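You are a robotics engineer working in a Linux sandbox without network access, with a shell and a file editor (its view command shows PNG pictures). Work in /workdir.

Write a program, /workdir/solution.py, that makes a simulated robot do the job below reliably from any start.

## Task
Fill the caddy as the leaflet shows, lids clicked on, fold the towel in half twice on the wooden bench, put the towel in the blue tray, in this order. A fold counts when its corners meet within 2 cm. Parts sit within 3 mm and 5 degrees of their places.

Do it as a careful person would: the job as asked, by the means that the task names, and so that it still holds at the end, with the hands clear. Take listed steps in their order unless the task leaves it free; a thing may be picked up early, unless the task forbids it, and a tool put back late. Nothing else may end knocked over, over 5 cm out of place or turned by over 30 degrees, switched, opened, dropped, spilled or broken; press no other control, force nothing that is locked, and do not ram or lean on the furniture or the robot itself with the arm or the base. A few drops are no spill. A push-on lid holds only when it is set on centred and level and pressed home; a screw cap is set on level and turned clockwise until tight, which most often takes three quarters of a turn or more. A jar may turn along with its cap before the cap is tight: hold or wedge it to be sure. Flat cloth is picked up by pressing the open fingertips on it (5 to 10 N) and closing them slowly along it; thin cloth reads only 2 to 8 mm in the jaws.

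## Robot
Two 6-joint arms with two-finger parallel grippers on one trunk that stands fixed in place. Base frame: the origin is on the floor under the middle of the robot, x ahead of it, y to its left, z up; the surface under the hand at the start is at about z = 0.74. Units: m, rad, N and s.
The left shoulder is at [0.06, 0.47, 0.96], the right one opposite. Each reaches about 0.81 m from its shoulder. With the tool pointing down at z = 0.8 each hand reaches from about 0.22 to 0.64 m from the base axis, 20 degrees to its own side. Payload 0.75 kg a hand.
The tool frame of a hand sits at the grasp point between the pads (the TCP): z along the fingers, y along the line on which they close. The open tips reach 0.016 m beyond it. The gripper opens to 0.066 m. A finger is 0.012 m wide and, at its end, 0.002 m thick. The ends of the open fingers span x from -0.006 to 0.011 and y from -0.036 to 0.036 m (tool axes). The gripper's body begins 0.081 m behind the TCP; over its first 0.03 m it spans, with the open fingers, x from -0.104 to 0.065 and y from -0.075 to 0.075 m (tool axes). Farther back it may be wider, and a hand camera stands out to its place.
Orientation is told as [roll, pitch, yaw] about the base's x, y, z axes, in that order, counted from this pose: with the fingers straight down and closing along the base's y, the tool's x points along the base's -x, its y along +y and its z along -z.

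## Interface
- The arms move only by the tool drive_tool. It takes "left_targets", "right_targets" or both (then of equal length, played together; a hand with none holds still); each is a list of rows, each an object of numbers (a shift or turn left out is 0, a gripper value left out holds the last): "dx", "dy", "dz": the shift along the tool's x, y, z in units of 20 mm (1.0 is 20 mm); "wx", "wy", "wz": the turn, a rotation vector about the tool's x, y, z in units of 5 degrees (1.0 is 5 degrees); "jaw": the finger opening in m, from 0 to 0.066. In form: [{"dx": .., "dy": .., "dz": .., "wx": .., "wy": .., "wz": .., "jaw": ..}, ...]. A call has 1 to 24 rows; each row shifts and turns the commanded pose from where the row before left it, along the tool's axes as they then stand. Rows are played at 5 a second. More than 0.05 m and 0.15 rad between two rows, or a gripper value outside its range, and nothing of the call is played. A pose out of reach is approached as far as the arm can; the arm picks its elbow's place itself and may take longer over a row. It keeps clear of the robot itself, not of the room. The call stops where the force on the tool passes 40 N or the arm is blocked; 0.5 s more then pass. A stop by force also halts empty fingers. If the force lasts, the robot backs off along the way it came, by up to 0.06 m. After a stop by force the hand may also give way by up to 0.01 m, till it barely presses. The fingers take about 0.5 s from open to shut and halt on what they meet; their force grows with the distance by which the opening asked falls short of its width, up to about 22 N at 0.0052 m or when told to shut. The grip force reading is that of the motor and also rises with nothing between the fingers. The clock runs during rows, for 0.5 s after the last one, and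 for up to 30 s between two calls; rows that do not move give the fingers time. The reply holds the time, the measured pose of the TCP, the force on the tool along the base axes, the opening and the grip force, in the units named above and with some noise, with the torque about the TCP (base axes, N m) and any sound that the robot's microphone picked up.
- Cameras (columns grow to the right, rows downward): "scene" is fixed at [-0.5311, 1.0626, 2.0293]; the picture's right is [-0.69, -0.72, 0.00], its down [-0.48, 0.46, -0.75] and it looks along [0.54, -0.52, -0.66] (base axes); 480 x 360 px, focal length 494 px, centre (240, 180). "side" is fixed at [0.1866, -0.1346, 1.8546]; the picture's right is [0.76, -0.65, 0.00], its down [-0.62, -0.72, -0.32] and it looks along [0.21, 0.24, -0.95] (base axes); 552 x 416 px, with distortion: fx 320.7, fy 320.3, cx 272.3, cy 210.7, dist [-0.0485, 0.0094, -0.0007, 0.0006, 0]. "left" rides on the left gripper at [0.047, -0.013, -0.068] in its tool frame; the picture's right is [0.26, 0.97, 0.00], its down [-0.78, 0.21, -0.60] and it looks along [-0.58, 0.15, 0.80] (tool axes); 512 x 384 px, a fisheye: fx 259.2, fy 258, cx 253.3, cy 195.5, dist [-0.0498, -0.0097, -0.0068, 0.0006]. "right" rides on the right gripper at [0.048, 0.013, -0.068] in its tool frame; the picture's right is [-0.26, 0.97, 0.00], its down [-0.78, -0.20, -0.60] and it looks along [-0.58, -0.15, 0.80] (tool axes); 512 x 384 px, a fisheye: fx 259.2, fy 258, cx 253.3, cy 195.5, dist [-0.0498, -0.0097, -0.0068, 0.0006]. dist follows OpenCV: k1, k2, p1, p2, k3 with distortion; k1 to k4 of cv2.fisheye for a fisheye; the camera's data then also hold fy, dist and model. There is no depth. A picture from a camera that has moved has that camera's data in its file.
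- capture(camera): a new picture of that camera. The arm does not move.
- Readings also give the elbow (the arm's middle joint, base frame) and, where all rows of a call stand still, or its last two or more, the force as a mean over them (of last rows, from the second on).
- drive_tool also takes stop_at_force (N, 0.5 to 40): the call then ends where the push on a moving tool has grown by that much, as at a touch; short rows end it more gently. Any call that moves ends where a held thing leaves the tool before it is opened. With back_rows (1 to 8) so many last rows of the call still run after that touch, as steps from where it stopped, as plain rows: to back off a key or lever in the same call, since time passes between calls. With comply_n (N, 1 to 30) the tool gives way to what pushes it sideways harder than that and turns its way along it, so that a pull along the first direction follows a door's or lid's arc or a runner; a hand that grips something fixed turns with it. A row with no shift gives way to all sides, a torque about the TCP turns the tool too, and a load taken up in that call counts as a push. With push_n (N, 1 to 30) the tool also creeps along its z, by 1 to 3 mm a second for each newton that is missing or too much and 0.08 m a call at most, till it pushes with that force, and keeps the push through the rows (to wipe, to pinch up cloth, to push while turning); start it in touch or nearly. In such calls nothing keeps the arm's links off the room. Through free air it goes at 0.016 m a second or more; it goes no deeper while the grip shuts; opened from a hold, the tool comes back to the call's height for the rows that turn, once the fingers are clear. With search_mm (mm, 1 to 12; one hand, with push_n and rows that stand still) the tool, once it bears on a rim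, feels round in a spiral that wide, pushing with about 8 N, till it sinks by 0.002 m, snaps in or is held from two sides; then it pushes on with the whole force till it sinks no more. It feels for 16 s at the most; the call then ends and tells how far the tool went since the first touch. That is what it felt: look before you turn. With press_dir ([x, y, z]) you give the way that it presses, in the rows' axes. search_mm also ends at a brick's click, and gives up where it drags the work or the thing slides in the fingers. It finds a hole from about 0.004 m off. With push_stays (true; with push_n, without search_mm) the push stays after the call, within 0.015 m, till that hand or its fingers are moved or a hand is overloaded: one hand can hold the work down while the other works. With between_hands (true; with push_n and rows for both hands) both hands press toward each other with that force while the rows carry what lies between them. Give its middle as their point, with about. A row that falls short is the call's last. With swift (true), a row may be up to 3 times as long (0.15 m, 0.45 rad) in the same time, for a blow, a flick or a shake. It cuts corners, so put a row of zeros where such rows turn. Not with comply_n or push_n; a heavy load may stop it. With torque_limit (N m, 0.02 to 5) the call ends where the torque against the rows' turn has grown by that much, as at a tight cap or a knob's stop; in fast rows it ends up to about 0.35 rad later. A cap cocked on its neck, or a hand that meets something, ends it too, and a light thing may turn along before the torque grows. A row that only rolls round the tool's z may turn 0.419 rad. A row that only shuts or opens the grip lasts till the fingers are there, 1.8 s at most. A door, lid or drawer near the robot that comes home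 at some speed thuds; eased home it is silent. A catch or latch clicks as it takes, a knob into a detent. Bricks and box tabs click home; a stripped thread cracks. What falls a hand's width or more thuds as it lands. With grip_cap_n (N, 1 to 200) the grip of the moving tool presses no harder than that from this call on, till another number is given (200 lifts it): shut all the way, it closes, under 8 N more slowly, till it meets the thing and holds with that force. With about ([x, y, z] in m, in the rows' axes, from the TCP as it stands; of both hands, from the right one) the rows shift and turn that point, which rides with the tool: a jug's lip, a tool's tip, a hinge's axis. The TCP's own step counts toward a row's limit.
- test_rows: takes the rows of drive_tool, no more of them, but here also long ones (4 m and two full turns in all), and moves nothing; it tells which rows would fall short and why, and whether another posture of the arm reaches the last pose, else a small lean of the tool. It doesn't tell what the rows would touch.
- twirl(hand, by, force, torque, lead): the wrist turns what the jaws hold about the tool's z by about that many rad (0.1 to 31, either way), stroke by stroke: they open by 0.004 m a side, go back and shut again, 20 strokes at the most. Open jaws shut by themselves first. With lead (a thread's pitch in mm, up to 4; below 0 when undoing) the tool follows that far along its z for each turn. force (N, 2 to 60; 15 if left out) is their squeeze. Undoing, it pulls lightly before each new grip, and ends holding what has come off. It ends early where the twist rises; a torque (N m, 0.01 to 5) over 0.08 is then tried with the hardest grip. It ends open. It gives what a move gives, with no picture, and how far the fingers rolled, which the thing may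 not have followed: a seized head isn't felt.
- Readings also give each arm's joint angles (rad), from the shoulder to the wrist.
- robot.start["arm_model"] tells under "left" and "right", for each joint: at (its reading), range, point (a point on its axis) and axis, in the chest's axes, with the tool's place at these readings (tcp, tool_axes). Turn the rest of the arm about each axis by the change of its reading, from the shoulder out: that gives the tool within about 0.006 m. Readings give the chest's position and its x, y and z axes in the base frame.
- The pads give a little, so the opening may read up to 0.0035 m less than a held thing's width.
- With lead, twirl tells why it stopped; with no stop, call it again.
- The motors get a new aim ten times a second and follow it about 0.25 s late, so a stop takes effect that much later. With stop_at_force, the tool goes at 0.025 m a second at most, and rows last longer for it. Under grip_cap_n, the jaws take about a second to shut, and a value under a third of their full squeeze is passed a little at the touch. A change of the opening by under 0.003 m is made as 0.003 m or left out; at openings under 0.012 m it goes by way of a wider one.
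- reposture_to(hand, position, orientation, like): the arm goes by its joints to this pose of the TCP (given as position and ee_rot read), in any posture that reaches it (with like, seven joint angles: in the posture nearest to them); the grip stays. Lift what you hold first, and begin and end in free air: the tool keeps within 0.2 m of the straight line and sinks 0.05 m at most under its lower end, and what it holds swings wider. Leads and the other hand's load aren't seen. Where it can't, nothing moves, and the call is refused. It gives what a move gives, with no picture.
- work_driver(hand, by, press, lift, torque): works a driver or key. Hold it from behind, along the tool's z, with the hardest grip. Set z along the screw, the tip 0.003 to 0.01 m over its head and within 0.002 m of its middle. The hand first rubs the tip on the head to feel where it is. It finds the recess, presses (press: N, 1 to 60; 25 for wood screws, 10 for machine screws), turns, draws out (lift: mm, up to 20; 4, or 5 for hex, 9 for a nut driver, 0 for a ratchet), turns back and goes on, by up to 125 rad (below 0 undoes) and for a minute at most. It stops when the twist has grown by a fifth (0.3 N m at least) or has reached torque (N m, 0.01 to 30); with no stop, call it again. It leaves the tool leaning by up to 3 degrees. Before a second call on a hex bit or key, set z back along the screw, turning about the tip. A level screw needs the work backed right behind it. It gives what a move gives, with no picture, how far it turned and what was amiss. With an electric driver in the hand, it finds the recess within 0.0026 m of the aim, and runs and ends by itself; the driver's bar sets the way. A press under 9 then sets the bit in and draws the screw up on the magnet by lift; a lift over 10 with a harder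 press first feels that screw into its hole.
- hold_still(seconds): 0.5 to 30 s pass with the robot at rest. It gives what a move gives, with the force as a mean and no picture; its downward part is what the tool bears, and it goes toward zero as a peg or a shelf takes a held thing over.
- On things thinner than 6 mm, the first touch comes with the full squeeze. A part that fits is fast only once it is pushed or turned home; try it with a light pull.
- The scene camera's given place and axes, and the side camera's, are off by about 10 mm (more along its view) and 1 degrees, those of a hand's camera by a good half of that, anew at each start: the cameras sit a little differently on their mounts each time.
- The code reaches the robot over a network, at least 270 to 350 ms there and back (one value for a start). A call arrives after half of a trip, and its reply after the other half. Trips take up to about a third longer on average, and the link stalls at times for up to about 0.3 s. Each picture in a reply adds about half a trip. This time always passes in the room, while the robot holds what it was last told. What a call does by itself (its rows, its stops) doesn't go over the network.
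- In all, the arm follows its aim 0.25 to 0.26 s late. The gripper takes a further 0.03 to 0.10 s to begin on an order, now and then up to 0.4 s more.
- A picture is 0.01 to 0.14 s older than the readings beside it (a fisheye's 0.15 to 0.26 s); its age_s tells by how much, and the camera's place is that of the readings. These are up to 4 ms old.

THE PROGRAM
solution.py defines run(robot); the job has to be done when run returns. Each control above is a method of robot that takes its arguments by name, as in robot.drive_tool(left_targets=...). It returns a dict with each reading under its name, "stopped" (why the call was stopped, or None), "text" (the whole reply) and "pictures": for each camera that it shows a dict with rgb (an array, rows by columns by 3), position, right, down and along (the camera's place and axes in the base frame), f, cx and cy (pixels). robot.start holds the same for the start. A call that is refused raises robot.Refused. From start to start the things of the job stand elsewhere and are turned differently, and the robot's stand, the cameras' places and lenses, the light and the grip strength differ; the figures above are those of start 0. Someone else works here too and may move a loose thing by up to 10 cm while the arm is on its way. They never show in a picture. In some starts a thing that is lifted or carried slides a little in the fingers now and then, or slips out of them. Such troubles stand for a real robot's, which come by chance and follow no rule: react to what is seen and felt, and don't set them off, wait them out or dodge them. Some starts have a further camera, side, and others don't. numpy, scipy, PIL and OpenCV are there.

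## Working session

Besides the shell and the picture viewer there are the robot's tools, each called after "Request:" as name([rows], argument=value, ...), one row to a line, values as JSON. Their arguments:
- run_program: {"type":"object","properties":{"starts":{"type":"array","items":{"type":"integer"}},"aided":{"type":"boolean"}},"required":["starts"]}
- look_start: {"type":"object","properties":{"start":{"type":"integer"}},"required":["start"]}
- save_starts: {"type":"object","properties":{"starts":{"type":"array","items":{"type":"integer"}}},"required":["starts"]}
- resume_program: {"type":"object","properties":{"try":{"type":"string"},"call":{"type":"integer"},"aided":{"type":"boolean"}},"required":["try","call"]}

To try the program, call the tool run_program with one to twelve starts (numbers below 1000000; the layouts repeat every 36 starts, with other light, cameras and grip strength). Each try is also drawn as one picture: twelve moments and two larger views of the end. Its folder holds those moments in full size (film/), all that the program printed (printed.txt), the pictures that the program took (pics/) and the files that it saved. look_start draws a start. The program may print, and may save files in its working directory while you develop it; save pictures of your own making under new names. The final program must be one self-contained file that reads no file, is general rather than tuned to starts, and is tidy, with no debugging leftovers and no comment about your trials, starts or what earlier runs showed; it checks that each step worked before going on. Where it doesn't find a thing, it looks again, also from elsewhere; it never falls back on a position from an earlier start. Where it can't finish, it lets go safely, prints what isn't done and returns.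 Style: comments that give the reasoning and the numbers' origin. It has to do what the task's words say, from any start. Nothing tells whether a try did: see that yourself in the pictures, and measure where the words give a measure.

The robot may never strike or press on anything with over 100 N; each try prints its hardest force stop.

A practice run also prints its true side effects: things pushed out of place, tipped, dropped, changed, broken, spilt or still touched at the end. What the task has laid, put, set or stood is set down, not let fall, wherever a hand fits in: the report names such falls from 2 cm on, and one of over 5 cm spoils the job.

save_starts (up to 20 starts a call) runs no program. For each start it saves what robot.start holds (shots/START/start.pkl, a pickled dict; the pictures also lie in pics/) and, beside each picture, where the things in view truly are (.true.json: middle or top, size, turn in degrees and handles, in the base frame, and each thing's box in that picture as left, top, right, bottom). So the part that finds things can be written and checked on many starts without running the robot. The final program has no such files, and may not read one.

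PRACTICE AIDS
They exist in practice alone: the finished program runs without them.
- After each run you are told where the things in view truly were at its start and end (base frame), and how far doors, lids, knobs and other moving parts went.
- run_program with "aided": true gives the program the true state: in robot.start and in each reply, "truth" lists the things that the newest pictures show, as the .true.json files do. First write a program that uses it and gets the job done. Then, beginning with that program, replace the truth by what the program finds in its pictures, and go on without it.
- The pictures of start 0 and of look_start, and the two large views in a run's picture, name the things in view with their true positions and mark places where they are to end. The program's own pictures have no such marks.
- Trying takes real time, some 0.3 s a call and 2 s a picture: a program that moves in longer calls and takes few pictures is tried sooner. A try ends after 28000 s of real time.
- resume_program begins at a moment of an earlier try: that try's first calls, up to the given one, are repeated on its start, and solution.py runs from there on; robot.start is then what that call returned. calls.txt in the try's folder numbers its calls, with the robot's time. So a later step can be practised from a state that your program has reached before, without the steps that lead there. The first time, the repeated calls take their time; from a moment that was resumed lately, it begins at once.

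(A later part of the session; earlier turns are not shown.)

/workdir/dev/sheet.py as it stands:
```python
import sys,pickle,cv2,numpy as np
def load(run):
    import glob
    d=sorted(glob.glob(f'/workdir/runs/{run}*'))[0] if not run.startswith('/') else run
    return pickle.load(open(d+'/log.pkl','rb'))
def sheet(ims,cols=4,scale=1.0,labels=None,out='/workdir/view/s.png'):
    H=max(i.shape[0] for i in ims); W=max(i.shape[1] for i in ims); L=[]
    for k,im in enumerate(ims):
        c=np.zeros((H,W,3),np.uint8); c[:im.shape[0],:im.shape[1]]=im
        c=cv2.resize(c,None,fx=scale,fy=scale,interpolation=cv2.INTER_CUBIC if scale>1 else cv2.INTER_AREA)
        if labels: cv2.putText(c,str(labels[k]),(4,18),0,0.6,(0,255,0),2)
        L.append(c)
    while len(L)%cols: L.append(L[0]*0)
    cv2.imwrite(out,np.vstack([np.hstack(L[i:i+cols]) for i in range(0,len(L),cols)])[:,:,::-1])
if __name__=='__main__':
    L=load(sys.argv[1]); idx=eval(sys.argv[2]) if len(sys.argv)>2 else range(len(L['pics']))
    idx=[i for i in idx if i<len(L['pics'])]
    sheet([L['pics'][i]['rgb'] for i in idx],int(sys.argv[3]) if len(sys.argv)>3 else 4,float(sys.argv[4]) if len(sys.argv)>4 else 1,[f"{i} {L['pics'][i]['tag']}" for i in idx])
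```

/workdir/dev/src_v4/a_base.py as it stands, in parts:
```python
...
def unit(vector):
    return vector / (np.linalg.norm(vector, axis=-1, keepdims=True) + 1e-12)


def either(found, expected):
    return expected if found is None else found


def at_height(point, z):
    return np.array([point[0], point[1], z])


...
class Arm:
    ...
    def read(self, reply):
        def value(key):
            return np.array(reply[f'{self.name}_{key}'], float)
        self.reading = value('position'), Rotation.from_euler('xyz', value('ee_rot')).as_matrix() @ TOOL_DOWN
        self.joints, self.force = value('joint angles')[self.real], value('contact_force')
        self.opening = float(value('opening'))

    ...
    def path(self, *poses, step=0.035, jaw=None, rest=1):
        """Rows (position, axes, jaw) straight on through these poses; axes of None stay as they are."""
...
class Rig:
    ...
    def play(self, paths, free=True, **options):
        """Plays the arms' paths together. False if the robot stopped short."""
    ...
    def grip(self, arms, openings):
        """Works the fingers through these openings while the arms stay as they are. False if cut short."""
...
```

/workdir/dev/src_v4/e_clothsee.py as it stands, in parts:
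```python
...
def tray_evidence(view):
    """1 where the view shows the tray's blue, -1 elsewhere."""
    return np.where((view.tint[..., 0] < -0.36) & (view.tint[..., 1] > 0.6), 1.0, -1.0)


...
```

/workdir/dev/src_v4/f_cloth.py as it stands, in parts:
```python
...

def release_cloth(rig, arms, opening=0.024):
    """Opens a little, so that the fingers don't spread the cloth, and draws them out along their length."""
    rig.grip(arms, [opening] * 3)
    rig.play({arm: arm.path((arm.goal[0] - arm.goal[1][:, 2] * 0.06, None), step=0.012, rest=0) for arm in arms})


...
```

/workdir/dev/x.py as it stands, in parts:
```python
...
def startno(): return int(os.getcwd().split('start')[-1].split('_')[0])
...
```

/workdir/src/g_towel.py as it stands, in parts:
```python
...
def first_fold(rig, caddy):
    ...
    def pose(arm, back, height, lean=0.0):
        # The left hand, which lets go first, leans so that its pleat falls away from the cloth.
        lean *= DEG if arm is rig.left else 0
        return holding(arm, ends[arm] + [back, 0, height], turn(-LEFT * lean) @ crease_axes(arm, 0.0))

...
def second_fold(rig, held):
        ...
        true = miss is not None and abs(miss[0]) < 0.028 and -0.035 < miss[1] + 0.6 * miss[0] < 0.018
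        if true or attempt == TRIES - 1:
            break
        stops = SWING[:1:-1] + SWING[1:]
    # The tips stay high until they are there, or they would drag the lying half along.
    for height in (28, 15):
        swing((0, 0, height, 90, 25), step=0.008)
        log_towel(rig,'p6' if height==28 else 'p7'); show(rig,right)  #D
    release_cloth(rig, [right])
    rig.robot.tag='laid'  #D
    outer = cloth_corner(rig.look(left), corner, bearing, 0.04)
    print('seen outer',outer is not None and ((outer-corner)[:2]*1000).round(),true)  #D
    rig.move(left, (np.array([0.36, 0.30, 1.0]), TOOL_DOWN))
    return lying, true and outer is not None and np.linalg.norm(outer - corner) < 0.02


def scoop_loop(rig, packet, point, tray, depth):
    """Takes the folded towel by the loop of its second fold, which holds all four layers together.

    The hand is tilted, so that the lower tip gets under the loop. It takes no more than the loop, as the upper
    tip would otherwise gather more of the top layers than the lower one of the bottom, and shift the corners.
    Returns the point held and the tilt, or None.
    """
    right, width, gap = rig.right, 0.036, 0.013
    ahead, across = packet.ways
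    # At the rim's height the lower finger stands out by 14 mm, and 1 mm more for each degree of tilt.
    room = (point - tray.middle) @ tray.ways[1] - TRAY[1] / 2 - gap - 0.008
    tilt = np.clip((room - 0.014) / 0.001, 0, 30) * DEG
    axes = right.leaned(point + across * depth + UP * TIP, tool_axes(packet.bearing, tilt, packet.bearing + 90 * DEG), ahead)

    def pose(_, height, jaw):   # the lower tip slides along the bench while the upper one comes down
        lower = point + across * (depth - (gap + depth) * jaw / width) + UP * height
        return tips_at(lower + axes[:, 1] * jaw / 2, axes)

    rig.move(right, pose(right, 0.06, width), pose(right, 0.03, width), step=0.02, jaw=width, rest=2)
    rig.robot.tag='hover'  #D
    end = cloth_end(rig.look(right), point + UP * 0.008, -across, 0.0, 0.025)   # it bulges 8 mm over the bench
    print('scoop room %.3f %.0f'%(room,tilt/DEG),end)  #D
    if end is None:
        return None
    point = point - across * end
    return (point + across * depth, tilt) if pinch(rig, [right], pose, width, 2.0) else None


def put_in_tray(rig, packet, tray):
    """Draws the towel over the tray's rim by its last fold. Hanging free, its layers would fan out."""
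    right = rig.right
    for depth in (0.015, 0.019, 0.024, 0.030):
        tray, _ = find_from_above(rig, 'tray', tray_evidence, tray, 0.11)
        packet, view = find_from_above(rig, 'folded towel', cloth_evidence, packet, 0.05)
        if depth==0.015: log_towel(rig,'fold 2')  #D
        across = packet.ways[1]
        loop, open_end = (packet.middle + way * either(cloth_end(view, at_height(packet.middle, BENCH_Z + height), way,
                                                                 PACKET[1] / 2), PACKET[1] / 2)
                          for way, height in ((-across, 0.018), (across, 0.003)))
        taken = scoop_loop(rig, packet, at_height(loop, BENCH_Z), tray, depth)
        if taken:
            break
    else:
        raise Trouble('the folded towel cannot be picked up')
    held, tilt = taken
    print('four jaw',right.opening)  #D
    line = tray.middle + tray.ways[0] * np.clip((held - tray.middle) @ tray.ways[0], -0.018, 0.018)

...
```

```bash
cd /workdir; python - <<'E'
import re
def sub(p,a,b):
    s=open(p).read(); assert a in s,a; open(p,'w').write(s.replace(a,b))
g='src/g_towel.py'
sub('src/e_clothsee.py','''    """1 where the view shows the tray's blue, -1 elsewhere."""
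    return np.where((view.tint[..., 0] < -0.36) & (view.tint[..., 1] > 0.6), 1.0, -1.0)''','''    """1 where the view shows the tray's blue, -1 elsewhere. Overexposed, it still has 0.7 and the towel 0.5 at most."""
    red, blue, _ = np.moveaxis(view.tint, -1, 0)
    return np.where((blue - red > 0.68) & (blue > 0.48), 1.0, -1.0)''')
sub(g,"def scoop_loop(rig, packet, point, tray, depth):","def scoop_loop(rig, packet, point, tray, width):")
sub(g,"right, width, gap = rig.right, 0.036, 0.013","right, gap, depth = rig.right, 0.010, 0.87 * width - 0.014      # the lower tip goes from gap outside to depth inside")
sub(g,"for depth in (0.015, 0.019, 0.024, 0.030):","for width in (0.036, 0.040, 0.045, 0.052):")
sub(g,"if depth==0.015","if width==0.036")
sub(g,"at_height(loop, BENCH_Z), tray, depth)","at_height(loop, BENCH_Z), tray, width)")
sub(g,"lean *= DEG if arm is rig.left else 0","lean *= DEG if arm is rig.left else DEG * RLEAN")
sub(g,"""    release_cloth(rig, [right])
    rig.robot.tag='laid'""","""    release_cloth(rig, [right], way=unit(UP + 0.15 * ways[0]))     # cloth that hangs on a finger isn't drawn back then
    rig.robot.tag='laid'""")
sub('src/f_cloth.py','''def release_cloth(rig, arms, opening=0.024):
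    """Opens a little, so that the fingers don't spread the cloth, and draws them out along their length."""
    rig.grip(arms, [opening] * 3)
    rig.play({arm: arm.path((arm.goal[0] - arm.goal[1][:, 2] * 0.06, None), step=0.012, rest=0) for arm in arms})''','''def release_cloth(rig, arms, opening=0.024, way=None):
    """Opens a little, so that the fingers don't spread the cloth, and draws them out along their length or that way."""
    rig.grip(arms, [opening] * 3)
    rig.play({arm: arm.path((arm.goal[0] + either(way, -arm.goal[1][:, 2]) * 0.06, None), step=0.012, rest=0)
              for arm in arms})''')
E
cat > dev/var.py <<'E'
V=startno()%3; RLEAN=(0,0.5,1)[V]
print('VAR',V)
E
cp dev/sol_tw.py solution.py
```

```text
(no output)
```

Request:
run_program(starts=[187,188,189,190,191,192,193,194,195,196,197,198], aided=true)

```text
start 187: the program ran to its end; ended at 165 s after 80 calls; force stops 0; side effects: none; picture: runs/066_start187/film.png
truly, at the start (base frame, m): topping caddy middle [0.368, 0.35, 0.755], turned -89.0 degrees; syrup bottle middle [0.695, 0.238, 0.799], turned 51.0 degrees; oil bottle middle [0.442, 0.468, 0.799], turned 106.0 degrees; sugar shaker middle [0.619, 0.446, 0.772], turned 172.0 degrees; cocoa shaker middle [0.533, 0.55, 0.772], turned -130.0 degrees; bottle lid middle [0.517, 0.301, 0.757], turned 62.0 degrees; bottle lid middle [0.556, 0.364, 0.757], turned 12.0 degrees; shaker lid middle [0.601, 0.284, 0.747], turned -30.0 degrees; shaker lid middle [0.609, 0.561, 0.747], turned 74.0 degrees; towel middle [0.532, -0.008, 0.741], its own corners [[0.365, -0.24, 0.741], [0.683, -0.245, 0.741], [0.692, 0.216, 0.741], [0.375, 0.221, 0.743]], 100% lying open; wooden bench top [0.61, 0.0, 0.74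], turned -90.0 degrees; blue tray top [0.465, -0.365, 0.745], turned -90.0 degrees
truly, at the end (base frame, m): topping caddy middle [0.368, 0.35, 0.755], turned -89.0 degrees; syrup bottle middle [0.695, 0.238, 0.799], turned 51.0 degrees; oil bottle middle [0.442, 0.468, 0.799], turned 106.0 degrees; sugar shaker middle [0.619, 0.446, 0.772], turned 172.0 degrees; cocoa shaker middle [0.533, 0.55, 0.772], turned -130.0 degrees; bottle lid middle [0.517, 0.301, 0.757], turned 62.0 degrees; bottle lid middle [0.556, 0.364, 0.757], turned 12.0 degrees; shaker lid middle [0.601, 0.284, 0.747], turned -30.0 degrees; shaker lid middle [0.609, 0.561, 0.747], turned 74.0 degrees; towel middle [0.443, -0.381, 0.753], its own corners [[0.515, -0.274, 0.752], [0.512, -0.272, 0.751], [0.512, -0.273, 0.747], [0.514, -0.283, 0.746]], 24% lying open; wooden bench top [0.61, 0.0, 0.74], turned -90.0 degrees; blue tray top [0.465, -0.365, 0.745], turned -90.0 degrees; blue tray middle [0.465, -0.365, 0.755], turned -90.0 degrees

start 188: the program ran to its end; ended at 55 s after 27 calls; force stops 0; side effects: tea towel is still touched; picture: runs/066_start188/film.png
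truly, at the start (base frame, m): topping caddy middle [0.323, 0.341, 0.755], turned -92.0 degrees; syrup bottle middle [0.457, 0.288, 0.799], turned -13.0 degrees; oil bottle middle [0.354, 0.463, 0.799], turned 172.0 degrees; sugar shaker middle [0.677, 0.442, 0.772], turned -91.0 degrees; cocoa shaker middle [0.67, 0.264, 0.772], turned -142.0 degrees; bottle lid middle [0.579, 0.365, 0.757], turned 149.0 degrees; bottle lid middle [0.54, 0.428, 0.757], turned -177.0 degrees; shaker lid middle [0.598, 0.258, 0.747], turned -77.0 degrees; shaker lid middle [0.526, 0.294, 0.747], turned -20.0 degrees; towel middle [0.442, -0.055, 0.741], its own corners [[0.281, -0.292, 0.741], [0.599, -0.289, 0.741], [0.596, 0.173, 0.741], [0.279, 0.17, 0.743]], 100% lying open; wooden bench top [0.56, -0.05, 0.74], turned -90.0 degrees; blue tray top [0.415, -0.415, 0.745], turned -90.0 degrees; topping set leaflet middle [0.755, -0.025, 0.873], turned -90.0 degrees
truly, at the end (base frame, m): topping caddy middle [0.323, 0.341, 0.755], turned -92.0 degrees; syrup bottle middle [0.457, 0.288, 0.799], turned -13.0 degrees; oil bottle middle [0.354, 0.463, 0.799], turned 172.0 degrees; sugar shaker middle [0.677, 0.442, 0.772], turned -91.0 degrees; cocoa shaker middle [0.67, 0.264, 0.772], turned -142.0 degrees; bottle lid middle [0.579, 0.365, 0.757], turned 149.0 degrees; bottle lid middle [0.54, 0.428, 0.757], turned -177.0 degrees; shaker lid middle [0.598, 0.258, 0.747], turned -77.0 degrees; shaker lid middle [0.526, 0.294, 0.747], turned -20.0 degrees; towel middle [0.397, -0.042, 0.745], its own corners [[0.462, -0.281, 0.742], [0.473, -0.275, 0.741], [0.47, 0.187, 0.742], [0.469, 0.18, 0.741]], 51% lying open; wooden bench top [0.56, -0.05, 0.74], turned -90.0 degrees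; blue tray top [0.415, -0.415, 0.745], turned -90.0 degrees; blue tray middle [0.415, -0.415, 0.755], turned -90.0 degrees

start 189: the program ran to its end; ended at 187 s after 97 calls; force stops 0; side effects: none; picture: runs/066_start189/film.png
truly, at the start (base frame, m): topping caddy middle [0.35, 0.377, 0.755], turned -94.0 degrees; syrup bottle middle [0.649, 0.343, 0.799], turned -70.0 degrees; oil bottle middle [0.756, 0.324, 0.799], turned 28.0 degrees; sugar shaker middle [0.663, 0.493, 0.772], turned 134.0 degrees; cocoa shaker middle [0.56, 0.347, 0.772], turned -120.0 degrees; bottle lid middle [0.509, 0.447, 0.757], turned -65.0 degrees; bottle lid middle [0.38, 0.505, 0.757], turned 33.0 degrees; shaker lid middle [0.573, 0.502, 0.747], turned 99.0 degrees; shaker lid middle [0.669, 0.417, 0.747], turned 65.0 degrees; towel middle [0.412, 0.053, 0.741], its own corners [[0.262, -0.191, 0.741], [0.579, -0.173, 0.741], [0.556, 0.288, 0.741], [0.239, 0.27, 0.743]], 100% lying open; wooden bench top [0.56, 0.05, 0.74], turned -90.0 degrees; blue tray top [0.415, -0.315, 0.745], turned -90.0 degrees; blue tray middle [0.415, -0.315, 0.755], turned -90.0 degrees; topping set leaflet middle [0.74, 0.025, 0.873], turned -96.0 degrees
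truly, at the end (base frame, m): topping caddy middle [0.35, 0.377, 0.755], turned -94.0 degrees; syrup bottle middle [0.649, 0.343, 0.799], turned -70.0 degrees; oil bottle middle [0.756, 0.324, 0.799], turned 28.0 degrees; sugar shaker middle [0.663, 0.493, 0.772], turned 134.0 degrees; cocoa shaker middle [0.56, 0.347, 0.772], turned -120.0 degrees; bottle lid middle [0.509, 0.447, 0.757], turned -65.0 degrees; bottle lid middle [0.38, 0.505, 0.757], turned 33.0 degrees; shaker lid middle [0.573, 0.502, 0.747], turned 99.0 degrees; shaker lid middle [0.669, 0.417, 0.747], turned 65.0 degrees; towel middle [0.386, -0.325, 0.752], its own corners [[0.462, -0.223, 0.747], [0.461, -0.228, 0.746], [0.437, -0.212, 0.769], [0.435, -0.212, 0.763]], 26% lying open; wooden bench top [0.56, 0.05, 0.74], turned -90.0 degrees; blue tray top [0.415, -0.315, 0.745], turned -90.0 degrees; blue tray middle [0.415, -0.315, 0.755], turned -90.0 degrees

start 190: the program ran to its end; ended at 187 s after 97 calls; force stops 0; side effects: none; picture: runs/066_start190/film.png
truly, at the start (base frame, m): topping caddy middle [0.344, 0.381, 0.755], turned -89.0 degrees; syrup bottle middle [0.623, 0.553, 0.799], turned -117.0 degrees; oil bottle middle [0.527, 0.478, 0.799], turned -162.0 degrees; sugar shaker middle [0.756, 0.357, 0.772], turned -90.0 degrees; cocoa shaker middle [0.289, 0.494, 0.772], turned 179.0 degrees; bottle lid middle [0.462, 0.433, 0.757], turned 74.0 degrees; bottle lid middle [0.424, 0.561, 0.757], turned -68.0 degrees; shaker lid middle [0.623, 0.373, 0.747], turned -172.0 degrees; shaker lid middle [0.522, 0.362, 0.747], turned -49.0 degrees; towel middle [0.437, 0.049, 0.741], its own corners [[0.265, -0.18, 0.741], [0.582, -0.192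, 0.741], [0.602, 0.269, 0.741], [0.286, 0.282, 0.743]], 100% lying open; wooden bench top [0.56, 0.05, 0.74], turned -90.0 degrees; blue tray top [0.415, -0.315, 0.745], turned -90.0 degrees; blue tray middle [0.415, -0.315, 0.755], turned -90.0 degrees
truly, at the end (base frame, m): topping caddy middle [0.344, 0.381, 0.755], turned -89.0 degrees; syrup bottle middle [0.623, 0.553, 0.799], turned -117.0 degrees; oil bottle middle [0.527, 0.478, 0.799], turned -162.0 degrees; sugar shaker middle [0.756, 0.357, 0.772], turned -90.0 degrees; cocoa shaker middle [0.289, 0.494, 0.772], turned 179.0 degrees; bottle lid middle [0.462, 0.433, 0.757], turned 74.0 degrees; bottle lid middle [0.424, 0.561, 0.757], turned -68.0 degrees; shaker lid middle [0.623, 0.373, 0.747], turned -172.0 degrees; shaker lid middle [0.522, 0.362, 0.747], turned -49.0 degrees; towel middle [0.381, -0.324, 0.751], its own corners [[0.46, -0.227, 0.749], [0.441, -0.212, 0.762], [0.442, -0.212, 0.757], [0.443, -0.212, 0.748]], 25% lying open; wooden bench top [0.56, 0.05, 0.74], turned -90.0 degrees; blue tray top [0.415, -0.315, 0.745], turned -90.0 degrees; blue tray middle [0.415, -0.315, 0.755], turned -90.0 degrees

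start 191: the program ran to its end; ended at 56 s after 27 calls; force stops 0; side effects: tea towel is still touched; picture: runs/066_start191/film.png
truly, at the start (base frame, m): topping caddy middle [0.333, 0.395, 0.755], turned -107.0 degrees; syrup bottle middle [0.571, 0.603, 0.799], turned 38.0 degrees; oil bottle middle [0.457, 0.571, 0.799], turned 133.0 degrees; sugar shaker middle [0.753, 0.38, 0.772], turned -169.0 degrees; cocoa shaker middle [0.62, 0.339, 0.772], turned 77.0 degrees; bottle lid middle [0.458, 0.346, 0.757], turned 145.0 degrees; bottle lid middle [0.357, 0.581, 0.757], turned 43.0 degrees; shaker lid middle [0.52, 0.402, 0.747], turned -9.0 degrees; shaker lid middle [0.547, 0.507, 0.747], turned -1.0 degrees; towel middle [0.422, 0.062, 0.741], its own corners [[0.271, -0.181, 0.741], [0.587, -0.165, 0.741], [0.567, 0.296, 0.741], [0.251, 0.281, 0.743]], 100% lying open; wooden bench top [0.56, 0.05, 0.74], turned -90.0 degrees; blue tray top [0.415, -0.315, 0.745], turned -90.0 degrees; blue tray middle [0.415, -0.315, 0.755], turned -90.0 degrees; topping set leaflet middle [0.778, 0.113, 0.873], turned -87.0 degrees
truly, at the end (base frame, m): topping caddy middle [0.333, 0.395, 0.755], turned -107.0 degrees; syrup bottle middle [0.571, 0.603, 0.799], turned 38.0 degrees; oil bottle middle [0.457, 0.571, 0.799], turned 133.0 degrees; sugar shaker middle [0.753, 0.38, 0.772], turned -169.0 degrees; cocoa shaker middle [0.62, 0.339, 0.772], turned 77.0 degrees; bottle lid middle [0.458, 0.346, 0.757], turned 145.0 degrees; bottle lid middle [0.357, 0.581, 0.757], turned 43.0 degrees; shaker lid middle [0.52, 0.402, 0.747], turned -9.0 degrees; shaker lid middle [0.547, 0.507, 0.747], turned -1.0 degrees; towel middle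 [0.382, 0.067, 0.745], its own corners [[0.444, -0.174, 0.742], [0.458, -0.166, 0.741], [0.456, 0.296, 0.742], [0.457, 0.288, 0.741]], 51% lying open; wooden bench top [0.56, 0.05, 0.74], turned -90.0 degrees; blue tray top [0.415, -0.315, 0.745], turned -90.0 degrees; blue tray middle [0.415, -0.315, 0.755], turned -90.0 degrees

start 192: the program ran to its end; ended at 151 s after 80 calls; force stops 0; side effects: none; picture: runs/066_start192/film.png
truly, at the start (base frame, m): topping caddy middle [0.33, 0.365, 0.755], turned -96.0 degrees; syrup bottle middle [0.433, 0.57, 0.799], turned 118.0 degrees; oil bottle middle [0.586, 0.399, 0.799], turned -176.0 degrees; sugar shaker middle [0.578, 0.47, 0.772], turned 111.0 degrees; cocoa shaker middle [0.659, 0.399, 0.772], turned 175.0 degrees; bottle lid middle [0.553, 0.531, 0.757], turned 92.0 degrees; bottle lid middle [0.645, 0.511, 0.757], turned 141.0 degrees; shaker lid middle [0.475, 0.349, 0.747], turned 81.0 degrees; shaker lid middle [0.453, 0.484, 0.747], turned 155.0 degrees; towel middle [0.46, 0.046, 0.741], its own corners [[0.288, -0.183, 0.741], [0.605, -0.195, 0.741], [0.625, 0.266, 0.741], [0.309, 0.279, 0.743]], 100% lying open; wooden bench top [0.56, 0.05, 0.74], turned -90.0 degrees; blue tray top [0.415, -0.315, 0.745], turned -90.0 degrees; blue tray middle [0.415, -0.315, 0.755], turned -90.0 degrees; topping set leaflet middle [0.765, 0.039, 0.873], turned -100.0 degrees
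truly, at the end (base frame, m): topping caddy middle [0.33, 0.365, 0.755], turned -96.0 degrees; syrup bottle middle [0.433, 0.57, 0.799], turned 118.0 degrees; oil bottle middle [0.586, 0.399, 0.799], turned -176.0 degrees; sugar shaker middle [0.578, 0.47, 0.772], turned 111.0 degrees; cocoa shaker middle [0.659, 0.399, 0.772], turned 175.0 degrees; bottle lid middle [0.553, 0.531, 0.757], turned 92.0 degrees; bottle lid middle [0.645, 0.511, 0.757], turned 141.0 degrees; shaker lid middle [0.475, 0.349, 0.747], turned 81.0 degrees; shaker lid middle [0.453, 0.484, 0.747], turned 155.0 degrees; towel middle [0.387, -0.328, 0.752], its own corners [[0.459, -0.216, 0.752], [0.464, -0.222, 0.752], [0.461, -0.223, 0.748], [0.461, -0.229, 0.746]], 23% lying open; wooden bench top [0.56, 0.05, 0.74], turned -90.0 degrees; blue tray top [0.415, -0.315, 0.745], turned -90.0 degrees; blue tray middle [0.415, -0.315, 0.755], turned -90.0 degrees

start 193: the program ran to its end; ended at 166 s after 80 calls; force stops 0; side effects: none; picture: runs/066_start193/film.png
truly, at the start (base frame, m): topping caddy middle [0.33, 0.331, 0.755], turned -93.0 degrees; syrup bottle middle [0.556, 0.423, 0.799], turned 130.0 degrees; oil bottle middle [0.536, 0.333, 0.799], turned -5.0 degrees; sugar shaker middle [0.644, 0.312, 0.772], turned 138.0 degrees; cocoa shaker middle [0.443, 0.445, 0.772], turned 108.0 degrees; bottle lid middle [0.591, 0.505, 0.757], turned 90.0 degrees; bottle lid middle [0.525, 0.277, 0.757], turned -73.0 degrees; shaker lid middle [0.415, 0.518, 0.747], turned 128.0 degrees; shaker lid middle [0.75, 0.416, 0.747], turned -46.0 degrees; towel middle [0.452, 0.004, 0.741], its own corners [[0.286, -0.229, 0.741], [0.604, -0.233, 0.741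], [0.611, 0.229, 0.741], [0.294, 0.232, 0.743]], 100% lying open; wooden bench top [0.56, 0.0, 0.74], turned -90.0 degrees; blue tray top [0.415, -0.365, 0.745], turned -90.0 degrees; blue tray middle [0.415, -0.365, 0.755], turned -90.0 degrees; topping set leaflet middle [0.775, 0.048, 0.873], turned -90.0 degrees
truly, at the end (base frame, m): topping caddy middle [0.33, 0.331, 0.755], turned -93.0 degrees; syrup bottle middle [0.556, 0.423, 0.799], turned 130.0 degrees; oil bottle middle [0.536, 0.333, 0.799], turned -5.0 degrees; sugar shaker middle [0.644, 0.312, 0.772], turned 138.0 degrees; cocoa shaker middle [0.443, 0.445, 0.772], turned 108.0 degrees; bottle lid middle [0.591, 0.505, 0.757], turned 90.0 degrees; bottle lid middle [0.525, 0.277, 0.757], turned -73.0 degrees; shaker lid middle [0.415, 0.518, 0.747], turned 128.0 degrees; shaker lid middle [0.75, 0.416, 0.747], turned -46.0 degrees; towel middle [0.389, -0.378, 0.752], its own corners [[0.455, -0.27, 0.752], [0.455, -0.267, 0.75], [0.454, -0.263, 0.748], [0.456, -0.268, 0.746]], 24% lying open; wooden bench top [0.56, 0.0, 0.74], turned -90.0 degrees; blue tray top [0.415, -0.365, 0.745], turned -90.0 degrees; blue tray middle [0.415, -0.365, 0.755], turned -90.0 degrees

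start 194: the program ran to its end; ended at 53 s after 27 calls; force stops 0; side effects: tea towel is still touched; picture: runs/066_start194/film.png
truly, at the start (base frame, m): topping caddy middle [0.382, 0.345, 0.755], turned -90.0 degrees; syrup bottle middle [0.469, 0.53, 0.799], turned 178.0 degrees; oil bottle middle [0.76, 0.368, 0.799], turned -123.0 degrees; sugar shaker middle [0.554, 0.474, 0.772], turned 30.0 degrees; cocoa shaker middle [0.592, 0.276, 0.772], turned 137.0 degrees; bottle lid middle [0.621, 0.542, 0.757], turned 48.0 degrees; bottle lid middle [0.678, 0.386, 0.757], turned -85.0 degrees; shaker lid middle [0.578, 0.36, 0.747], turned -102.0 degrees; shaker lid middle [0.503, 0.364, 0.747], turned 42.0 degrees; towel middle [0.519, -0.004, 0.741], its own corners [[0.362, -0.243, 0.741], [0.679, -0.235, 0.741], [0.67, 0.226, 0.741], [0.353, 0.218, 0.743]], 100% lying open; wooden bench top [0.61, 0.0, 0.74], turned -90.0 degrees; blue tray top [0.465, -0.365, 0.745], turned -90.0 degrees; blue tray middle [0.465, -0.365, 0.755], turned -90.0 degrees
truly, at the end (base frame, m): topping caddy middle [0.382, 0.345, 0.755], turned -90.0 degrees; syrup bottle middle [0.469, 0.53, 0.799], turned 178.0 degrees; oil bottle middle [0.76, 0.368, 0.799], turned -123.0 degrees; sugar shaker middle [0.554, 0.474, 0.772], turned 30.0 degrees; cocoa shaker middle [0.592, 0.276, 0.772], turned 137.0 degrees; bottle lid middle [0.621, 0.542, 0.757], turned 48.0 degrees; bottle lid middle [0.678, 0.386, 0.757], turned -85.0 degrees; shaker lid middle [0.578, 0.36, 0.747], turned -102.0 degrees; shaker lid middle [0.503, 0.364, 0.747], turned 42.0 degrees; towel middle [0.433, -0.003, 0.745], its own corners [[0.5, -0.242, 0.742], [0.511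, -0.235, 0.741], [0.505, 0.226, 0.742], [0.506, 0.219, 0.741]], 51% lying open; wooden bench top [0.61, 0.0, 0.74], turned -90.0 degrees; blue tray top [0.465, -0.365, 0.745], turned -90.0 degrees; blue tray middle [0.465, -0.365, 0.755], turned -90.0 degrees

start 195: the program ran to its end; ended at 152 s after 80 calls; force stops 0; side effects: none; picture: runs/066_start195/film.png
truly, at the start (base frame, m): topping caddy middle [0.325, 0.448, 0.755], turned -98.0 degrees; syrup bottle middle [0.672, 0.39, 0.799], turned -124.0 degrees; oil bottle middle [0.606, 0.315, 0.799], turned 103.0 degrees; sugar shaker middle [0.412, 0.592, 0.772], turned -36.0 degrees; cocoa shaker middle [0.658, 0.511, 0.772], turned -104.0 degrees; bottle lid middle [0.438, 0.326, 0.757], turned 146.0 degrees; bottle lid middle [0.448, 0.445, 0.757], turned -27.0 degrees; shaker lid middle [0.521, 0.329, 0.747], turned 93.0 degrees; shaker lid middle [0.573, 0.467, 0.747], turned 134.0 degrees; towel middle [0.452, 0.054, 0.741], its own corners [[0.286, -0.179, 0.741], [0.604, -0.183, 0.741], [0.611, 0.279, 0.741], [0.294, 0.282, 0.743]], 100% lying open; wooden bench top [0.56, 0.05, 0.74], turned -90.0 degrees; blue tray top [0.415, -0.315, 0.745], turned -90.0 degrees; blue tray middle [0.415, -0.315, 0.755], turned -90.0 degrees
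truly, at the end (base frame, m): topping caddy middle [0.325, 0.448, 0.755], turned -98.0 degrees; syrup bottle middle [0.672, 0.39, 0.799], turned -124.0 degrees; oil bottle middle [0.606, 0.315, 0.799], turned 103.0 degrees; sugar shaker middle [0.412, 0.592, 0.772], turned -36.0 degrees; cocoa shaker middle [0.658, 0.511, 0.772], turned -104.0 degrees; bottle lid middle [0.438, 0.326, 0.757], turned 146.0 degrees; bottle lid middle [0.448, 0.445, 0.757], turned -27.0 degrees; shaker lid middle [0.521, 0.329, 0.747], turned 93.0 degrees; shaker lid middle [0.573, 0.467, 0.747], turned 134.0 degrees; towel middle [0.392, -0.324, 0.752], its own corners [[0.47, -0.225, 0.755], [0.47, -0.221, 0.754], [0.473, -0.223, 0.747], [0.475, -0.232, 0.746]], 24% lying open; wooden bench top [0.56, 0.05, 0.74], turned -90.0 degrees; blue tray top [0.415, -0.315, 0.745], turned -90.0 degrees; blue tray middle [0.415, -0.315, 0.755], turned -90.0 degrees

start 196: the program ran to its end; ended at 156 s after 80 calls; force stops 0; side effects: none; picture: runs/066_start196/film.png
truly, at the start (base frame, m): topping caddy middle [0.395, 0.37, 0.755], turned -77.0 degrees; syrup bottle middle [0.594, 0.539, 0.799], turned 3.0 degrees; oil bottle middle [0.716, 0.37, 0.799], turned 130.0 degrees; sugar shaker middle [0.702, 0.517, 0.772], turned -125.0 degrees; cocoa shaker middle [0.545, 0.349, 0.772], turned 1.0 degrees; bottle lid middle [0.618, 0.34, 0.757], turned -84.0 degrees; bottle lid middle [0.347, 0.502, 0.757], turned 111.0 degrees; shaker lid middle [0.699, 0.281, 0.747], turned -5.0 degrees; shaker lid middle [0.636, 0.431, 0.747], turned 26.0 degrees; towel middle [0.483, 0.011, 0.741], its own corners [[0.318, -0.223, 0.741], [0.636, -0.225, 0.741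], [0.641, 0.236, 0.741], [0.324, 0.239, 0.743]], 100% lying open; wooden bench top [0.61, 0.0, 0.74], turned -90.0 degrees; blue tray top [0.465, -0.365, 0.745], turned -90.0 degrees
truly, at the end (base frame, m): topping caddy middle [0.395, 0.37, 0.755], turned -77.0 degrees; syrup bottle middle [0.594, 0.539, 0.799], turned 3.0 degrees; oil bottle middle [0.716, 0.37, 0.799], turned 130.0 degrees; sugar shaker middle [0.702, 0.517, 0.772], turned -125.0 degrees; cocoa shaker middle [0.545, 0.349, 0.772], turned 1.0 degrees; bottle lid middle [0.618, 0.34, 0.757], turned -84.0 degrees; bottle lid middle [0.347, 0.502, 0.757], turned 111.0 degrees; shaker lid middle [0.699, 0.281, 0.747], turned -5.0 degrees; shaker lid middle [0.636, 0.431, 0.747], turned 26.0 degrees; towel middle [0.44, -0.376, 0.752], its own corners [[0.507, -0.274, 0.753], [0.508, -0.269, 0.753], [0.5, -0.262, 0.762], [0.502, -0.262, 0.75]], 25% lying open; wooden bench top [0.61, 0.0, 0.74], turned -90.0 degrees; blue tray top [0.465, -0.365, 0.745], turned -90.0 degrees; blue tray middle [0.465, -0.365, 0.755], turned -90.0 degrees

start 197: the program ran to its end; ended at 54 s after 27 calls; force stops 0; side effects: tea towel is still touched; picture: runs/066_start197/film.png
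truly, at the start (base frame, m): topping caddy middle [0.373, 0.384, 0.755], turned -82.0 degrees; syrup bottle middle [0.605, 0.284, 0.799], turned -15.0 degrees; oil bottle middle [0.589, 0.557, 0.799], turned -166.0 degrees; sugar shaker middle [0.513, 0.429, 0.772], turned -67.0 degrees; cocoa shaker middle [0.497, 0.338, 0.772], turned -167.0 degrees; bottle lid middle [0.439, 0.496, 0.757], turned -174.0 degrees; bottle lid middle [0.701, 0.42, 0.757], turned 179.0 degrees; shaker lid middle [0.627, 0.463, 0.747], turned -107.0 degrees; shaker lid middle [0.684, 0.34, 0.747], turned 74.0 degrees; towel middle [0.518, -0.002, 0.741], its own corners [[0.361, -0.241, 0.741], [0.678, -0.233, 0.741], [0.669, 0.228, 0.741], [0.352, 0.221, 0.743]], 100% lying open; wooden bench top [0.61, 0.0, 0.74], turned -90.0 degrees; blue tray top [0.465, -0.365, 0.745], turned -90.0 degrees
truly, at the end (base frame, m): topping caddy middle [0.373, 0.384, 0.755], turned -82.0 degrees; syrup bottle middle [0.605, 0.284, 0.799], turned -15.0 degrees; oil bottle middle [0.589, 0.557, 0.799], turned -166.0 degrees; sugar shaker middle [0.513, 0.429, 0.772], turned -67.0 degrees; cocoa shaker middle [0.497, 0.338, 0.772], turned -167.0 degrees; bottle lid middle [0.439, 0.496, 0.757], turned -174.0 degrees; bottle lid middle [0.701, 0.42, 0.757], turned 179.0 degrees; shaker lid middle [0.627, 0.463, 0.747], turned -107.0 degrees; shaker lid middle [0.684, 0.34, 0.747], turned 74.0 degrees; towel middle [0.426, -0.005, 0.744], its own corners [[0.489, -0.244, 0.741], [0.498, -0.238, 0.741], [0.497, 0.223, 0.742], [0.495, 0.218, 0.741]], 52% lying open; wooden bench top [0.61, 0.0, 0.74], turned -90.0 degrees; blue tray top [0.465, -0.365, 0.745], turned -90.0 degrees; blue tray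 middle [0.465, -0.365, 0.755], turned -90.0 degrees

start 198: the program ran to its end; ended at 160 s after 80 calls; force stops 0; side effects: none; picture: runs/066_start198/film.png
truly, at the start (base frame, m): topping caddy middle [0.434, 0.334, 0.755], turned -86.0 degrees; syrup bottle middle [0.591, 0.48, 0.799], turned 63.0 degrees; oil bottle middle [0.637, 0.365, 0.799], turned -122.0 degrees; sugar shaker middle [0.791, 0.43, 0.772], turned -93.0 degrees; cocoa shaker middle [0.504, 0.49, 0.772], turned 132.0 degrees; bottle lid middle [0.651, 0.255, 0.757], turned 74.0 degrees; bottle lid middle [0.749, 0.311, 0.757], turned -79.0 degrees; shaker lid middle [0.563, 0.359, 0.747], turned -31.0 degrees; shaker lid middle [0.359, 0.503, 0.747], turned -33.0 degrees; towel middle [0.47, 0.021, 0.741], its own corners [[0.309, -0.215, 0.741], [0.626, -0.213, 0.741], [0.625, 0.249, 0.741], [0.308, 0.246, 0.743]], 100% lying open; wooden bench top [0.61, 0.0, 0.74], turned -90.0 degrees; blue tray top [0.465, -0.365, 0.745], turned -90.0 degrees; blue tray middle [0.465, -0.365, 0.755], turned -90.0 degrees
truly, at the end (base frame, m): topping caddy middle [0.434, 0.334, 0.755], turned -86.0 degrees; syrup bottle middle [0.591, 0.48, 0.799], turned 63.0 degrees; oil bottle middle [0.637, 0.365, 0.799], turned -122.0 degrees; sugar shaker middle [0.791, 0.43, 0.772], turned -93.0 degrees; cocoa shaker middle [0.504, 0.49, 0.772], turned 132.0 degrees; bottle lid middle [0.651, 0.255, 0.757], turned 74.0 degrees; bottle lid middle [0.749, 0.311, 0.757], turned -79.0 degrees; shaker lid middle [0.563, 0.359, 0.747], turned -31.0 degrees; shaker lid middle [0.359, 0.503, 0.747], turned -33.0 degrees; towel middle [0.438, -0.373, 0.752], its own corners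 [[0.534, -0.283, 0.746], [0.499, -0.271, 0.75], [0.506, -0.262, 0.747], [0.507, -0.265, 0.746]], 26% lying open; wooden bench top [0.61, 0.0, 0.74], turned -90.0 degrees; blue tray top [0.465, -0.365, 0.745], turned -90.0 degrees; blue tray middle [0.465, -0.365, 0.755], turned -90.0 degrees
```

```bash
cd /workdir; python dev/pk.py 066 v; grep -c "scoop room" runs/066*/out.txt | tr '\n' ' '; cat > dev/rel.py <<'E'
import re,glob,sys,numpy as np
for d in sorted(glob.glob(f'/workdir/runs/{sys.argv[1]}*')):
    C={}
    for l in open(d+'/out.txt'):
        m=re.match(r'\[(\d+)\] (.*) corners (\[\[.*\]\]) top (\S+)',l)
        if m: C[m[2]]=np.array(eval(m[3]))
    if 'p7' in C and 'fold 2' in C: print(d[-3:],(C['fold 2']-C['p7'])[:2,:2].mean(0),end=' | ')
E
python dev/rel.py 066
```

```text
187 1 f1 20,7 0,9 st 512,28 -1,0 -2,0 -1,0 -1,0 len  |p4 46,-54 |p5 20,-16 |fold 2 -3,8 -2,9 1,9 S=11 top 35 |in tray 1,9 -2,11 -2,10 S=12 top 51 j4.2
     static [-1. 1.] bearing -4.2 | False [0. 0.] | (array([ 0., -7.]), array([-6., 2.])) [5. 1.] | outer [-1. 0.] True
188 2 len  ![26] right hand out of reach, approached as far as the arm c !STOP an arm was stopped while it carried the towel
     
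189 0 f1 12,5 3,5 st 470,92 0,0 -1,1 -1,0 -1,0 len  |p4 61,-95 |p5 42,-53 |fold 2 17,-4 20,-25 2,6 S=36 top 29 |in tray 27,-11 26,-16 2,0 S=37 top 52 j3.0
     static [ 4. -0.] bearing -2.1 | False [0. 0.] | False [0. 0.] | False [0. 0.] | (array([-9., 10.]), array([ 2., -17.])) [-1. 15.] | outer [ 15. -11.] True
190 1 f1 11,6 0,6 st 462,87 0,0 0,0 0,0 0,0 len  |p4 52,-64 |p5 26,-28 |fold 2 -1,4 0,4 -1,6 S=6 top 31 |in tray 17,-15 -2,0 -1,0 S=27 top 51 ![71] STOPPED stopped in row 5 (right hand): the held thing l j2.1
     static [-1. 4.] bearing -3.1 | False [0. 0.] | (array([-1., -1.]), array([-0., -8.])) [0. 7.] | outer [ 1. -0.] True
191 2 len  ![26] right hand out of reach, approached as far as the arm c !STOP an arm was stopped while it carried the towel
     
192 0 f1 14,6 2,7 st 462,92 -1,0 -1,0 0,0 0,0 len  |p4 53,-50 |p5 28,-24 |fold 2 -2,15 2,6 1,7 S=16 top 30 |in tray -2,13 3,7 0,6 S=14 top 49 j3.5
     static [3. 4.] bearing -1.0 | (array([2., 0.]), array([2., 4.])) [ 0. -2.] | (array([ 4., -0.]), array([ 1., -3.])) [-1. 1.] | outer [0. 3.] True
193 1 f1 10,7 1,5 st 468,38 0,0 0,0 0,0 0,0 len  |p4 60,-73 |p5 36,-40 |fold 2 2,4 2,5 0,5 S=7 top 34 |in tray -1,-2 -1,1 -2,5 S=8 top 55 j3.7
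     static [4. 0.] bearing -4.7 | False [0. 0.] | (array([ 3., -3.]), array([ 11., -17.])) [-10. 9.] | outer [ 2. -0.] True
194 2 len  ![26] right hand out of reach, approached as far as the arm c !STOP an arm was stopped while it carried the towel
     
195 0 f1 13,6 1,6 st 470,88 0,0 -1,1 0,1 0,1 len  |p4 46,-82 |p5 24,-34 |fold 2 -4,6 -5,10 0,7 S=14 top 32 |in tray -5,7 -5,11 -2,9 S=14 top 50 j2.6
     static [-5. 2.] bearing -2.6 | (array([-4., 3.]), array([ -0., -22.])) [0. 8.] | (array([-3., -0.]), array([ -1., -11.])) [ 0. 18.] | outer [-1. 1.] True
196 1 f1 13,7 0,7 st 508,42 0,0 0,0 0,0 0,0 len  |p4 50,-66 |p5 26,-28 |fold 2 2,1 6,1 1,8 S=9 top 33 |in tray 5,-12 6,-7 -2,0 S=17 top 51 j2.7
     static [-4. 5.] bearing -2.6 | (array([-5., 2.]), array([ 1., -11.])) [0. 4.] | (array([-4., 2.]), array([-1., -6.])) [ 1. 10.] | outer [ 3. -0.] True
197 2 len  ![26] right hand out of reach, approached as far as the arm c !STOP an arm was stopped while it carried the towel
     
198 0 f1 -7,5 0,3 st 513,26 -1,0 -1,0 -1,0 -1,0 len  |p4 40,-66 |p5 18,-31 |fold 2 0,2 -9,-5 0,4 S=13 top 32 |in tray 27,-18 -8,-6 -1,3 S=37 top 45 j3.1
     static [1. 3.] bearing -7.3 | (array([ 6., -1.]), array([ 1., -7.])) [0. 2.] | (array([7., 2.]), array([-1., -5.])) [1. 7.] | outer [ 1. -1.] True
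runs/066_start187/out.txt:1 runs/066_start188/out.txt:0 runs/066_start189/out.txt:1 runs/066_start190/out.txt:2 runs/066_start191/out.txt:0 runs/066_start192/out.txt:1 runs/066_start193/out.txt:1 runs/066_start194/out.txt:0 runs/066_start195/out.txt:1 runs/066_start196/out.txt:1 runs/066_start197/out.txt:0 runs/066_start198/out.txt:1 187 [ 0.5 -0.5] | 189 [0. 0.] | 190 [0. 0.] | 192 [0. 0.] | 193 [0.5 0. ] | 195 [-0.5  0. ] | 196 [-0.5  0. ] | 198 [-0.5  0. ] | 
```

```bash
cd /workdir/dev; cat tr.py; cat > tr2.py <<'E'
import sys,glob,numpy as np
from sheet import *
for run in sys.argv[1:]:
    L=load(run); k=[p['call'] for p in L['pics'] if p['tag']=='fold 2'][0]; last=None; print('==',run)
    tags={p['call']:p['tag'] for p in L['pics']}
    for i,e in enumerate(L['log']):
        if i+1<k: continue
        r=e['reply']; t=[t for t in r.get('truth') or [] if t['name']=='towel']
        if not t: continue
        C=(np.array(t[0]['own_corners'])*1000).round().astype(int); s=' '.join(str((C[j]-C[3]).tolist()) for j in range(3))+' c3 '+str(C[3].tolist())
        if s!=last: print(i+1,tags.get(i+1,''),s,r.get('right_position'),r.get('right_opening'),t[0]['top_z'])
        last=s
E
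python tr2.py 066_start198 066_start190 065_start176 066_start196 066_start187
```

```text
import sys,re,glob,numpy as np
# transfer summary: change of c0,c1,c2 relative to c3 since fold 2
f=lambda v:','.join(str(int(round(x))) for x in v)
lo,hi=int(sys.argv[1]),int(sys.argv[2]) if len(sys.argv)>2 else 999
for d in sorted(glob.glob('/workdir/runs/*')):
    name=d.split('/')[-1]
    if not lo<=int(name[:3])<=hi: continue
    C={};top={};o=name.replace('start',''); ex=''
    for l in open(d+'/out.txt'):
        m=re.match(r'\[(\d+)\] (.*) corners (\[\[.*\]\]) top (\S+)',l)
        if m: C[m[2]]=np.array(eval(m[3])); top[m[2]]=float(m[4])*1000-740
        if re.search('VAR',l): o+=' '+l.strip()[4:]
        if re.search('STOP|out of reach',l): ex+=' !'+l.strip()[:60]
        if 'four jaw' in l: o+=' j%.1f'%(1000*float(l.split()[2]))
    rel=lambda t:(C[t]-C[t][3])[:3,:2]
    for t in('shut','held','up','across','in tray'):
        if t in C: r=rel(t)-rel('fold 2'); o+=f" |{t} "+(f(r[:2,1]) if t!='in tray' else ' '.join(f(v) for v in r)+f" top {top[t]:.0f} z {f(C[t][:,2]-745)}")
    print(o+ex[:150])
== 066_start198
61 fold 2 [0, 2, 4] [-9, -5, 3] [0, 4, 1] c3 [512, 24, 741] None None 0.772
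69  [5, -8, 2] [-10, -5, 3] [0, 4, 1] c3 [512, 24, 741] [0.4123, -0.1678, 0.7583] 0.0034 0.78
71  [5, -8, 2] [-10, -5, 3] [0, 4, 1] c3 [511, 20, 741] [0.4072, -0.166, 0.7732] 0.0031 0.785
72  [22, -17, 0] [-9, -6, 3] [-2, 4, 1] c3 [501, -187, 741] [0.4487, -0.3793, 0.8406] 0.0031 0.846
73  [26, -18, 0] [-8, -7, 5] [-1, 3, 1] c3 [506, -271, 746] [0.4488, -0.4765, 0.7986] 0.0031 0.804
75  [27, -18, 0] [-8, -6, 4] [-1, 3, 1] c3 [507, -265, 746] [0.4479, -0.4422, 0.784] 0.0031 0.792
== 066_start190
61 fold 2 [-1, 4, 5] [0, 4, 3] [-1, 6, 1] c3 [463, 84, 741] None None 0.771
69  [4, -4, 5] [0, 4, 4] [-1, 6, 1] c3 [463, 84, 741] [0.3721, -0.1185, 0.7559] 0.0 0.772
73  [4, -4, 5] [0, 4, 4] [-1, 6, 1] c3 [462, 79, 741] [0.3763, -0.1121, 0.7638] 0.0235 0.775
74  [5, -5, 5] [0, 4, 5] [0, 6, 1] c3 [462, 70, 741] [0.3664, -0.149, 0.8108] 0.0239 0.768
86  [6, -5, 5] [0, 4, 5] [0, 6, 1] c3 [462, 76, 741] [0.367, -0.1252, 0.7573] 0.005 0.77
88  [6, -7, 5] [1, 3, 5] [0, 6, 1] c3 [462, 76, 741] [0.3632, -0.1253, 0.7707] 0.0021 0.776
89  [17, -15, 5] [-1, 5, 5] [-2, 6, 2] c3 [442, -144, 741] [0.3941, -0.3451, 0.8376] 0.0021 0.836
90  [17, -16, -1] [-2, 0, 12] [-1, 0, 8] c3 [443, -212, 751] [0.3927, -0.4307, 0.7994] 0.0021 0.803
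92  [17, -15, 0] [-2, 0, 13] [-1, 0, 9] c3 [443, -212, 749] [0.4001, -0.394, 0.7852] 0.0019 0.794
93  [17, -15, 0] [-2, 0, 13] [-1, 0, 8] c3 [443, -212, 749] [0.4001, -0.3935, 0.7853] 0.0199 0.794
94  [17, -15, 1] [-2, 0, 14] [-1, 0, 9] c3 [443, -212, 748] [0.3947, -0.4015, 0.8406] 0.0199 0.791
== 065_start176
360 fold 2 [-1, 7, 5] [-13, 10, 5] [-1, 5, 1] c3 [457, 80, 741] None None 0.772
368  [1, 2, 6] [-13, 10, 6] [-1, 4, 1] c3 [457, 85, 741] [0.3661, -0.1269, 0.7541] 0.0008 0.772
370  [1, 3, 6] [-13, 10, 5] [-1, 4, 1] c3 [457, 85, 741] [0.3642, -0.1265, 0.7706] 0.0008 0.772
385  [1, 3, 6] [-13, 10, 6] [-1, 5, 1] c3 [457, 95, 741] [0.367, -0.1173, 0.7535] 0.0 0.772
386 shut [1, 2, 6] [-13, 9, 6] [-1, 4, 1] c3 [457, 96, 741] None None 0.772
387  [1, 2, 6] [-13, 9, 5] [-1, 4, 1] c3 [457, 96, 741] [0.3654, -0.1156, 0.7705] 0.0 0.772
402  [1, 2, 6] [-13, 9, 6] [-1, 4, 1] c3 [457, 108, 741] [0.3706, -0.1051, 0.7534] 0.0 0.772
404  [1, 3, 6] [-13, 10, 6] [-1, 4, 1] c3 [457, 108, 741] [0.3678, -0.1018, 0.7706] 0.0 0.772
419  [4, 2, 6] [-14, 10, 6] [-2, 4, 1] c3 [458, 123, 741] [0.3751, -0.0866, 0.753] 0.0016 0.772
420 shut [4, 2, 6] [-14, 10, 6] [-2, 5, 1] c3 [458, 123, 741] None None 0.772
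422  [37, -32, 0] [-14, 8, 6] [-2, 4, 1] c3 [469, -112, 741] [0.4013, -0.312, 0.8536] 0.0008 0.853
423  [37, -29, -13] [-18, 1, 18] [-3, 0, 9] c3 [478, -212, 759] [0.4006, -0.4234, 0.8024] 0.0016 0.8
424 across [37, -31, -9] [-17, 1, 20] [-2, 0, 10] c3 [478, -212, 755] None None 0.802
425  [38, -34, -3] [-16, 0, 23] [-2, 0, 12] c3 [477, -212, 749] [0.3977, -0.3946, 0.783] 0.0016 0.794
426  [38, -33, -3] [-16, 0, 23] [-2, 0, 12] c3 [477, -212, 749] [0.3981, -0.3947, 0.783] 0.0203 0.784
427  [38, -33, -3] [-16, 0, 23] [-2, 0, 11] c3 [477, -212, 749] [0.398, -0.3983, 0.8407] 0.0203 0.791
== 066_start196
61 fold 2 [2, 1, 5] [6, 1, 4] [1, 8, 1] c3 [508, 39, 741] None None 0.773
69  [1, -1, 6] [6, 1, 4] [1, 7, 1] c3 [508, 38, 741] [0.4187, -0.1676, 0.7574] 0.0051 0.777
71  [1, -1, 6] [6, 1, 4] [1, 8, 1] c3 [508, 38, 741] [0.4177, -0.1661, 0.7741] 0.0027 0.779
72  [6, -11, 5] [7, -5, 4] [0, 7, 1] c3 [496, -168, 741] [0.4516, -0.3775, 0.8441] 0.0027 0.844
73  [5, -11, 2] [6, -6, 2] [-2, 0, 11] c3 [502, -262, 753] [0.4529, -0.4865, 0.8008] 0.0027 0.802
75  [5, -12, 3] [6, -7, 2] [-2, 0, 12] c3 [502, -262, 751] [0.4476, -0.4412, 0.7835] 0.0027 0.79
76  [5, -12, 2] [6, -7, 2] [-2, 0, 11] c3 [502, -262, 751] [0.447, -0.4404, 0.7833] 0.0197 0.791
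77  [5, -12, 3] [6, -7, 3] [-2, 0, 12] c3 [502, -262, 750] [0.4498, -0.4463, 0.8395] 0.0197 0.791
== 066_start187
61 fold 2 [-3, 8, 7] [-2, 9, 5] [1, 9, 1] c3 [511, 24, 741] None None 0.775
69  [-3, 9, 7] [-2, 10, 5] [1, 9, 1] c3 [511, 24, 741] [0.4163, -0.1692, 0.7572] 0.0049 0.775
71  [-3, 9, 7] [-2, 9, 5] [1, 9, 1] c3 [511, 24, 741] [0.4149, -0.1691, 0.7731] 0.0042 0.775
72  [-1, 9, 3] [-3, 10, 2] [-1, 9, 1] c3 [512, -206, 741] [0.4508, -0.3938, 0.8396] 0.0042 0.84
73  [1, 9, 6] [-2, 11, 5] [-1, 10, 1] c3 [513, -282, 746] [0.4511, -0.4816, 0.8022] 0.0042 0.802
75  [1, 9, 6] [-2, 11, 5] [-2, 10, 1] c3 [514, -283, 746] [0.4439, -0.4416, 0.7808] 0.0042 0.787
```

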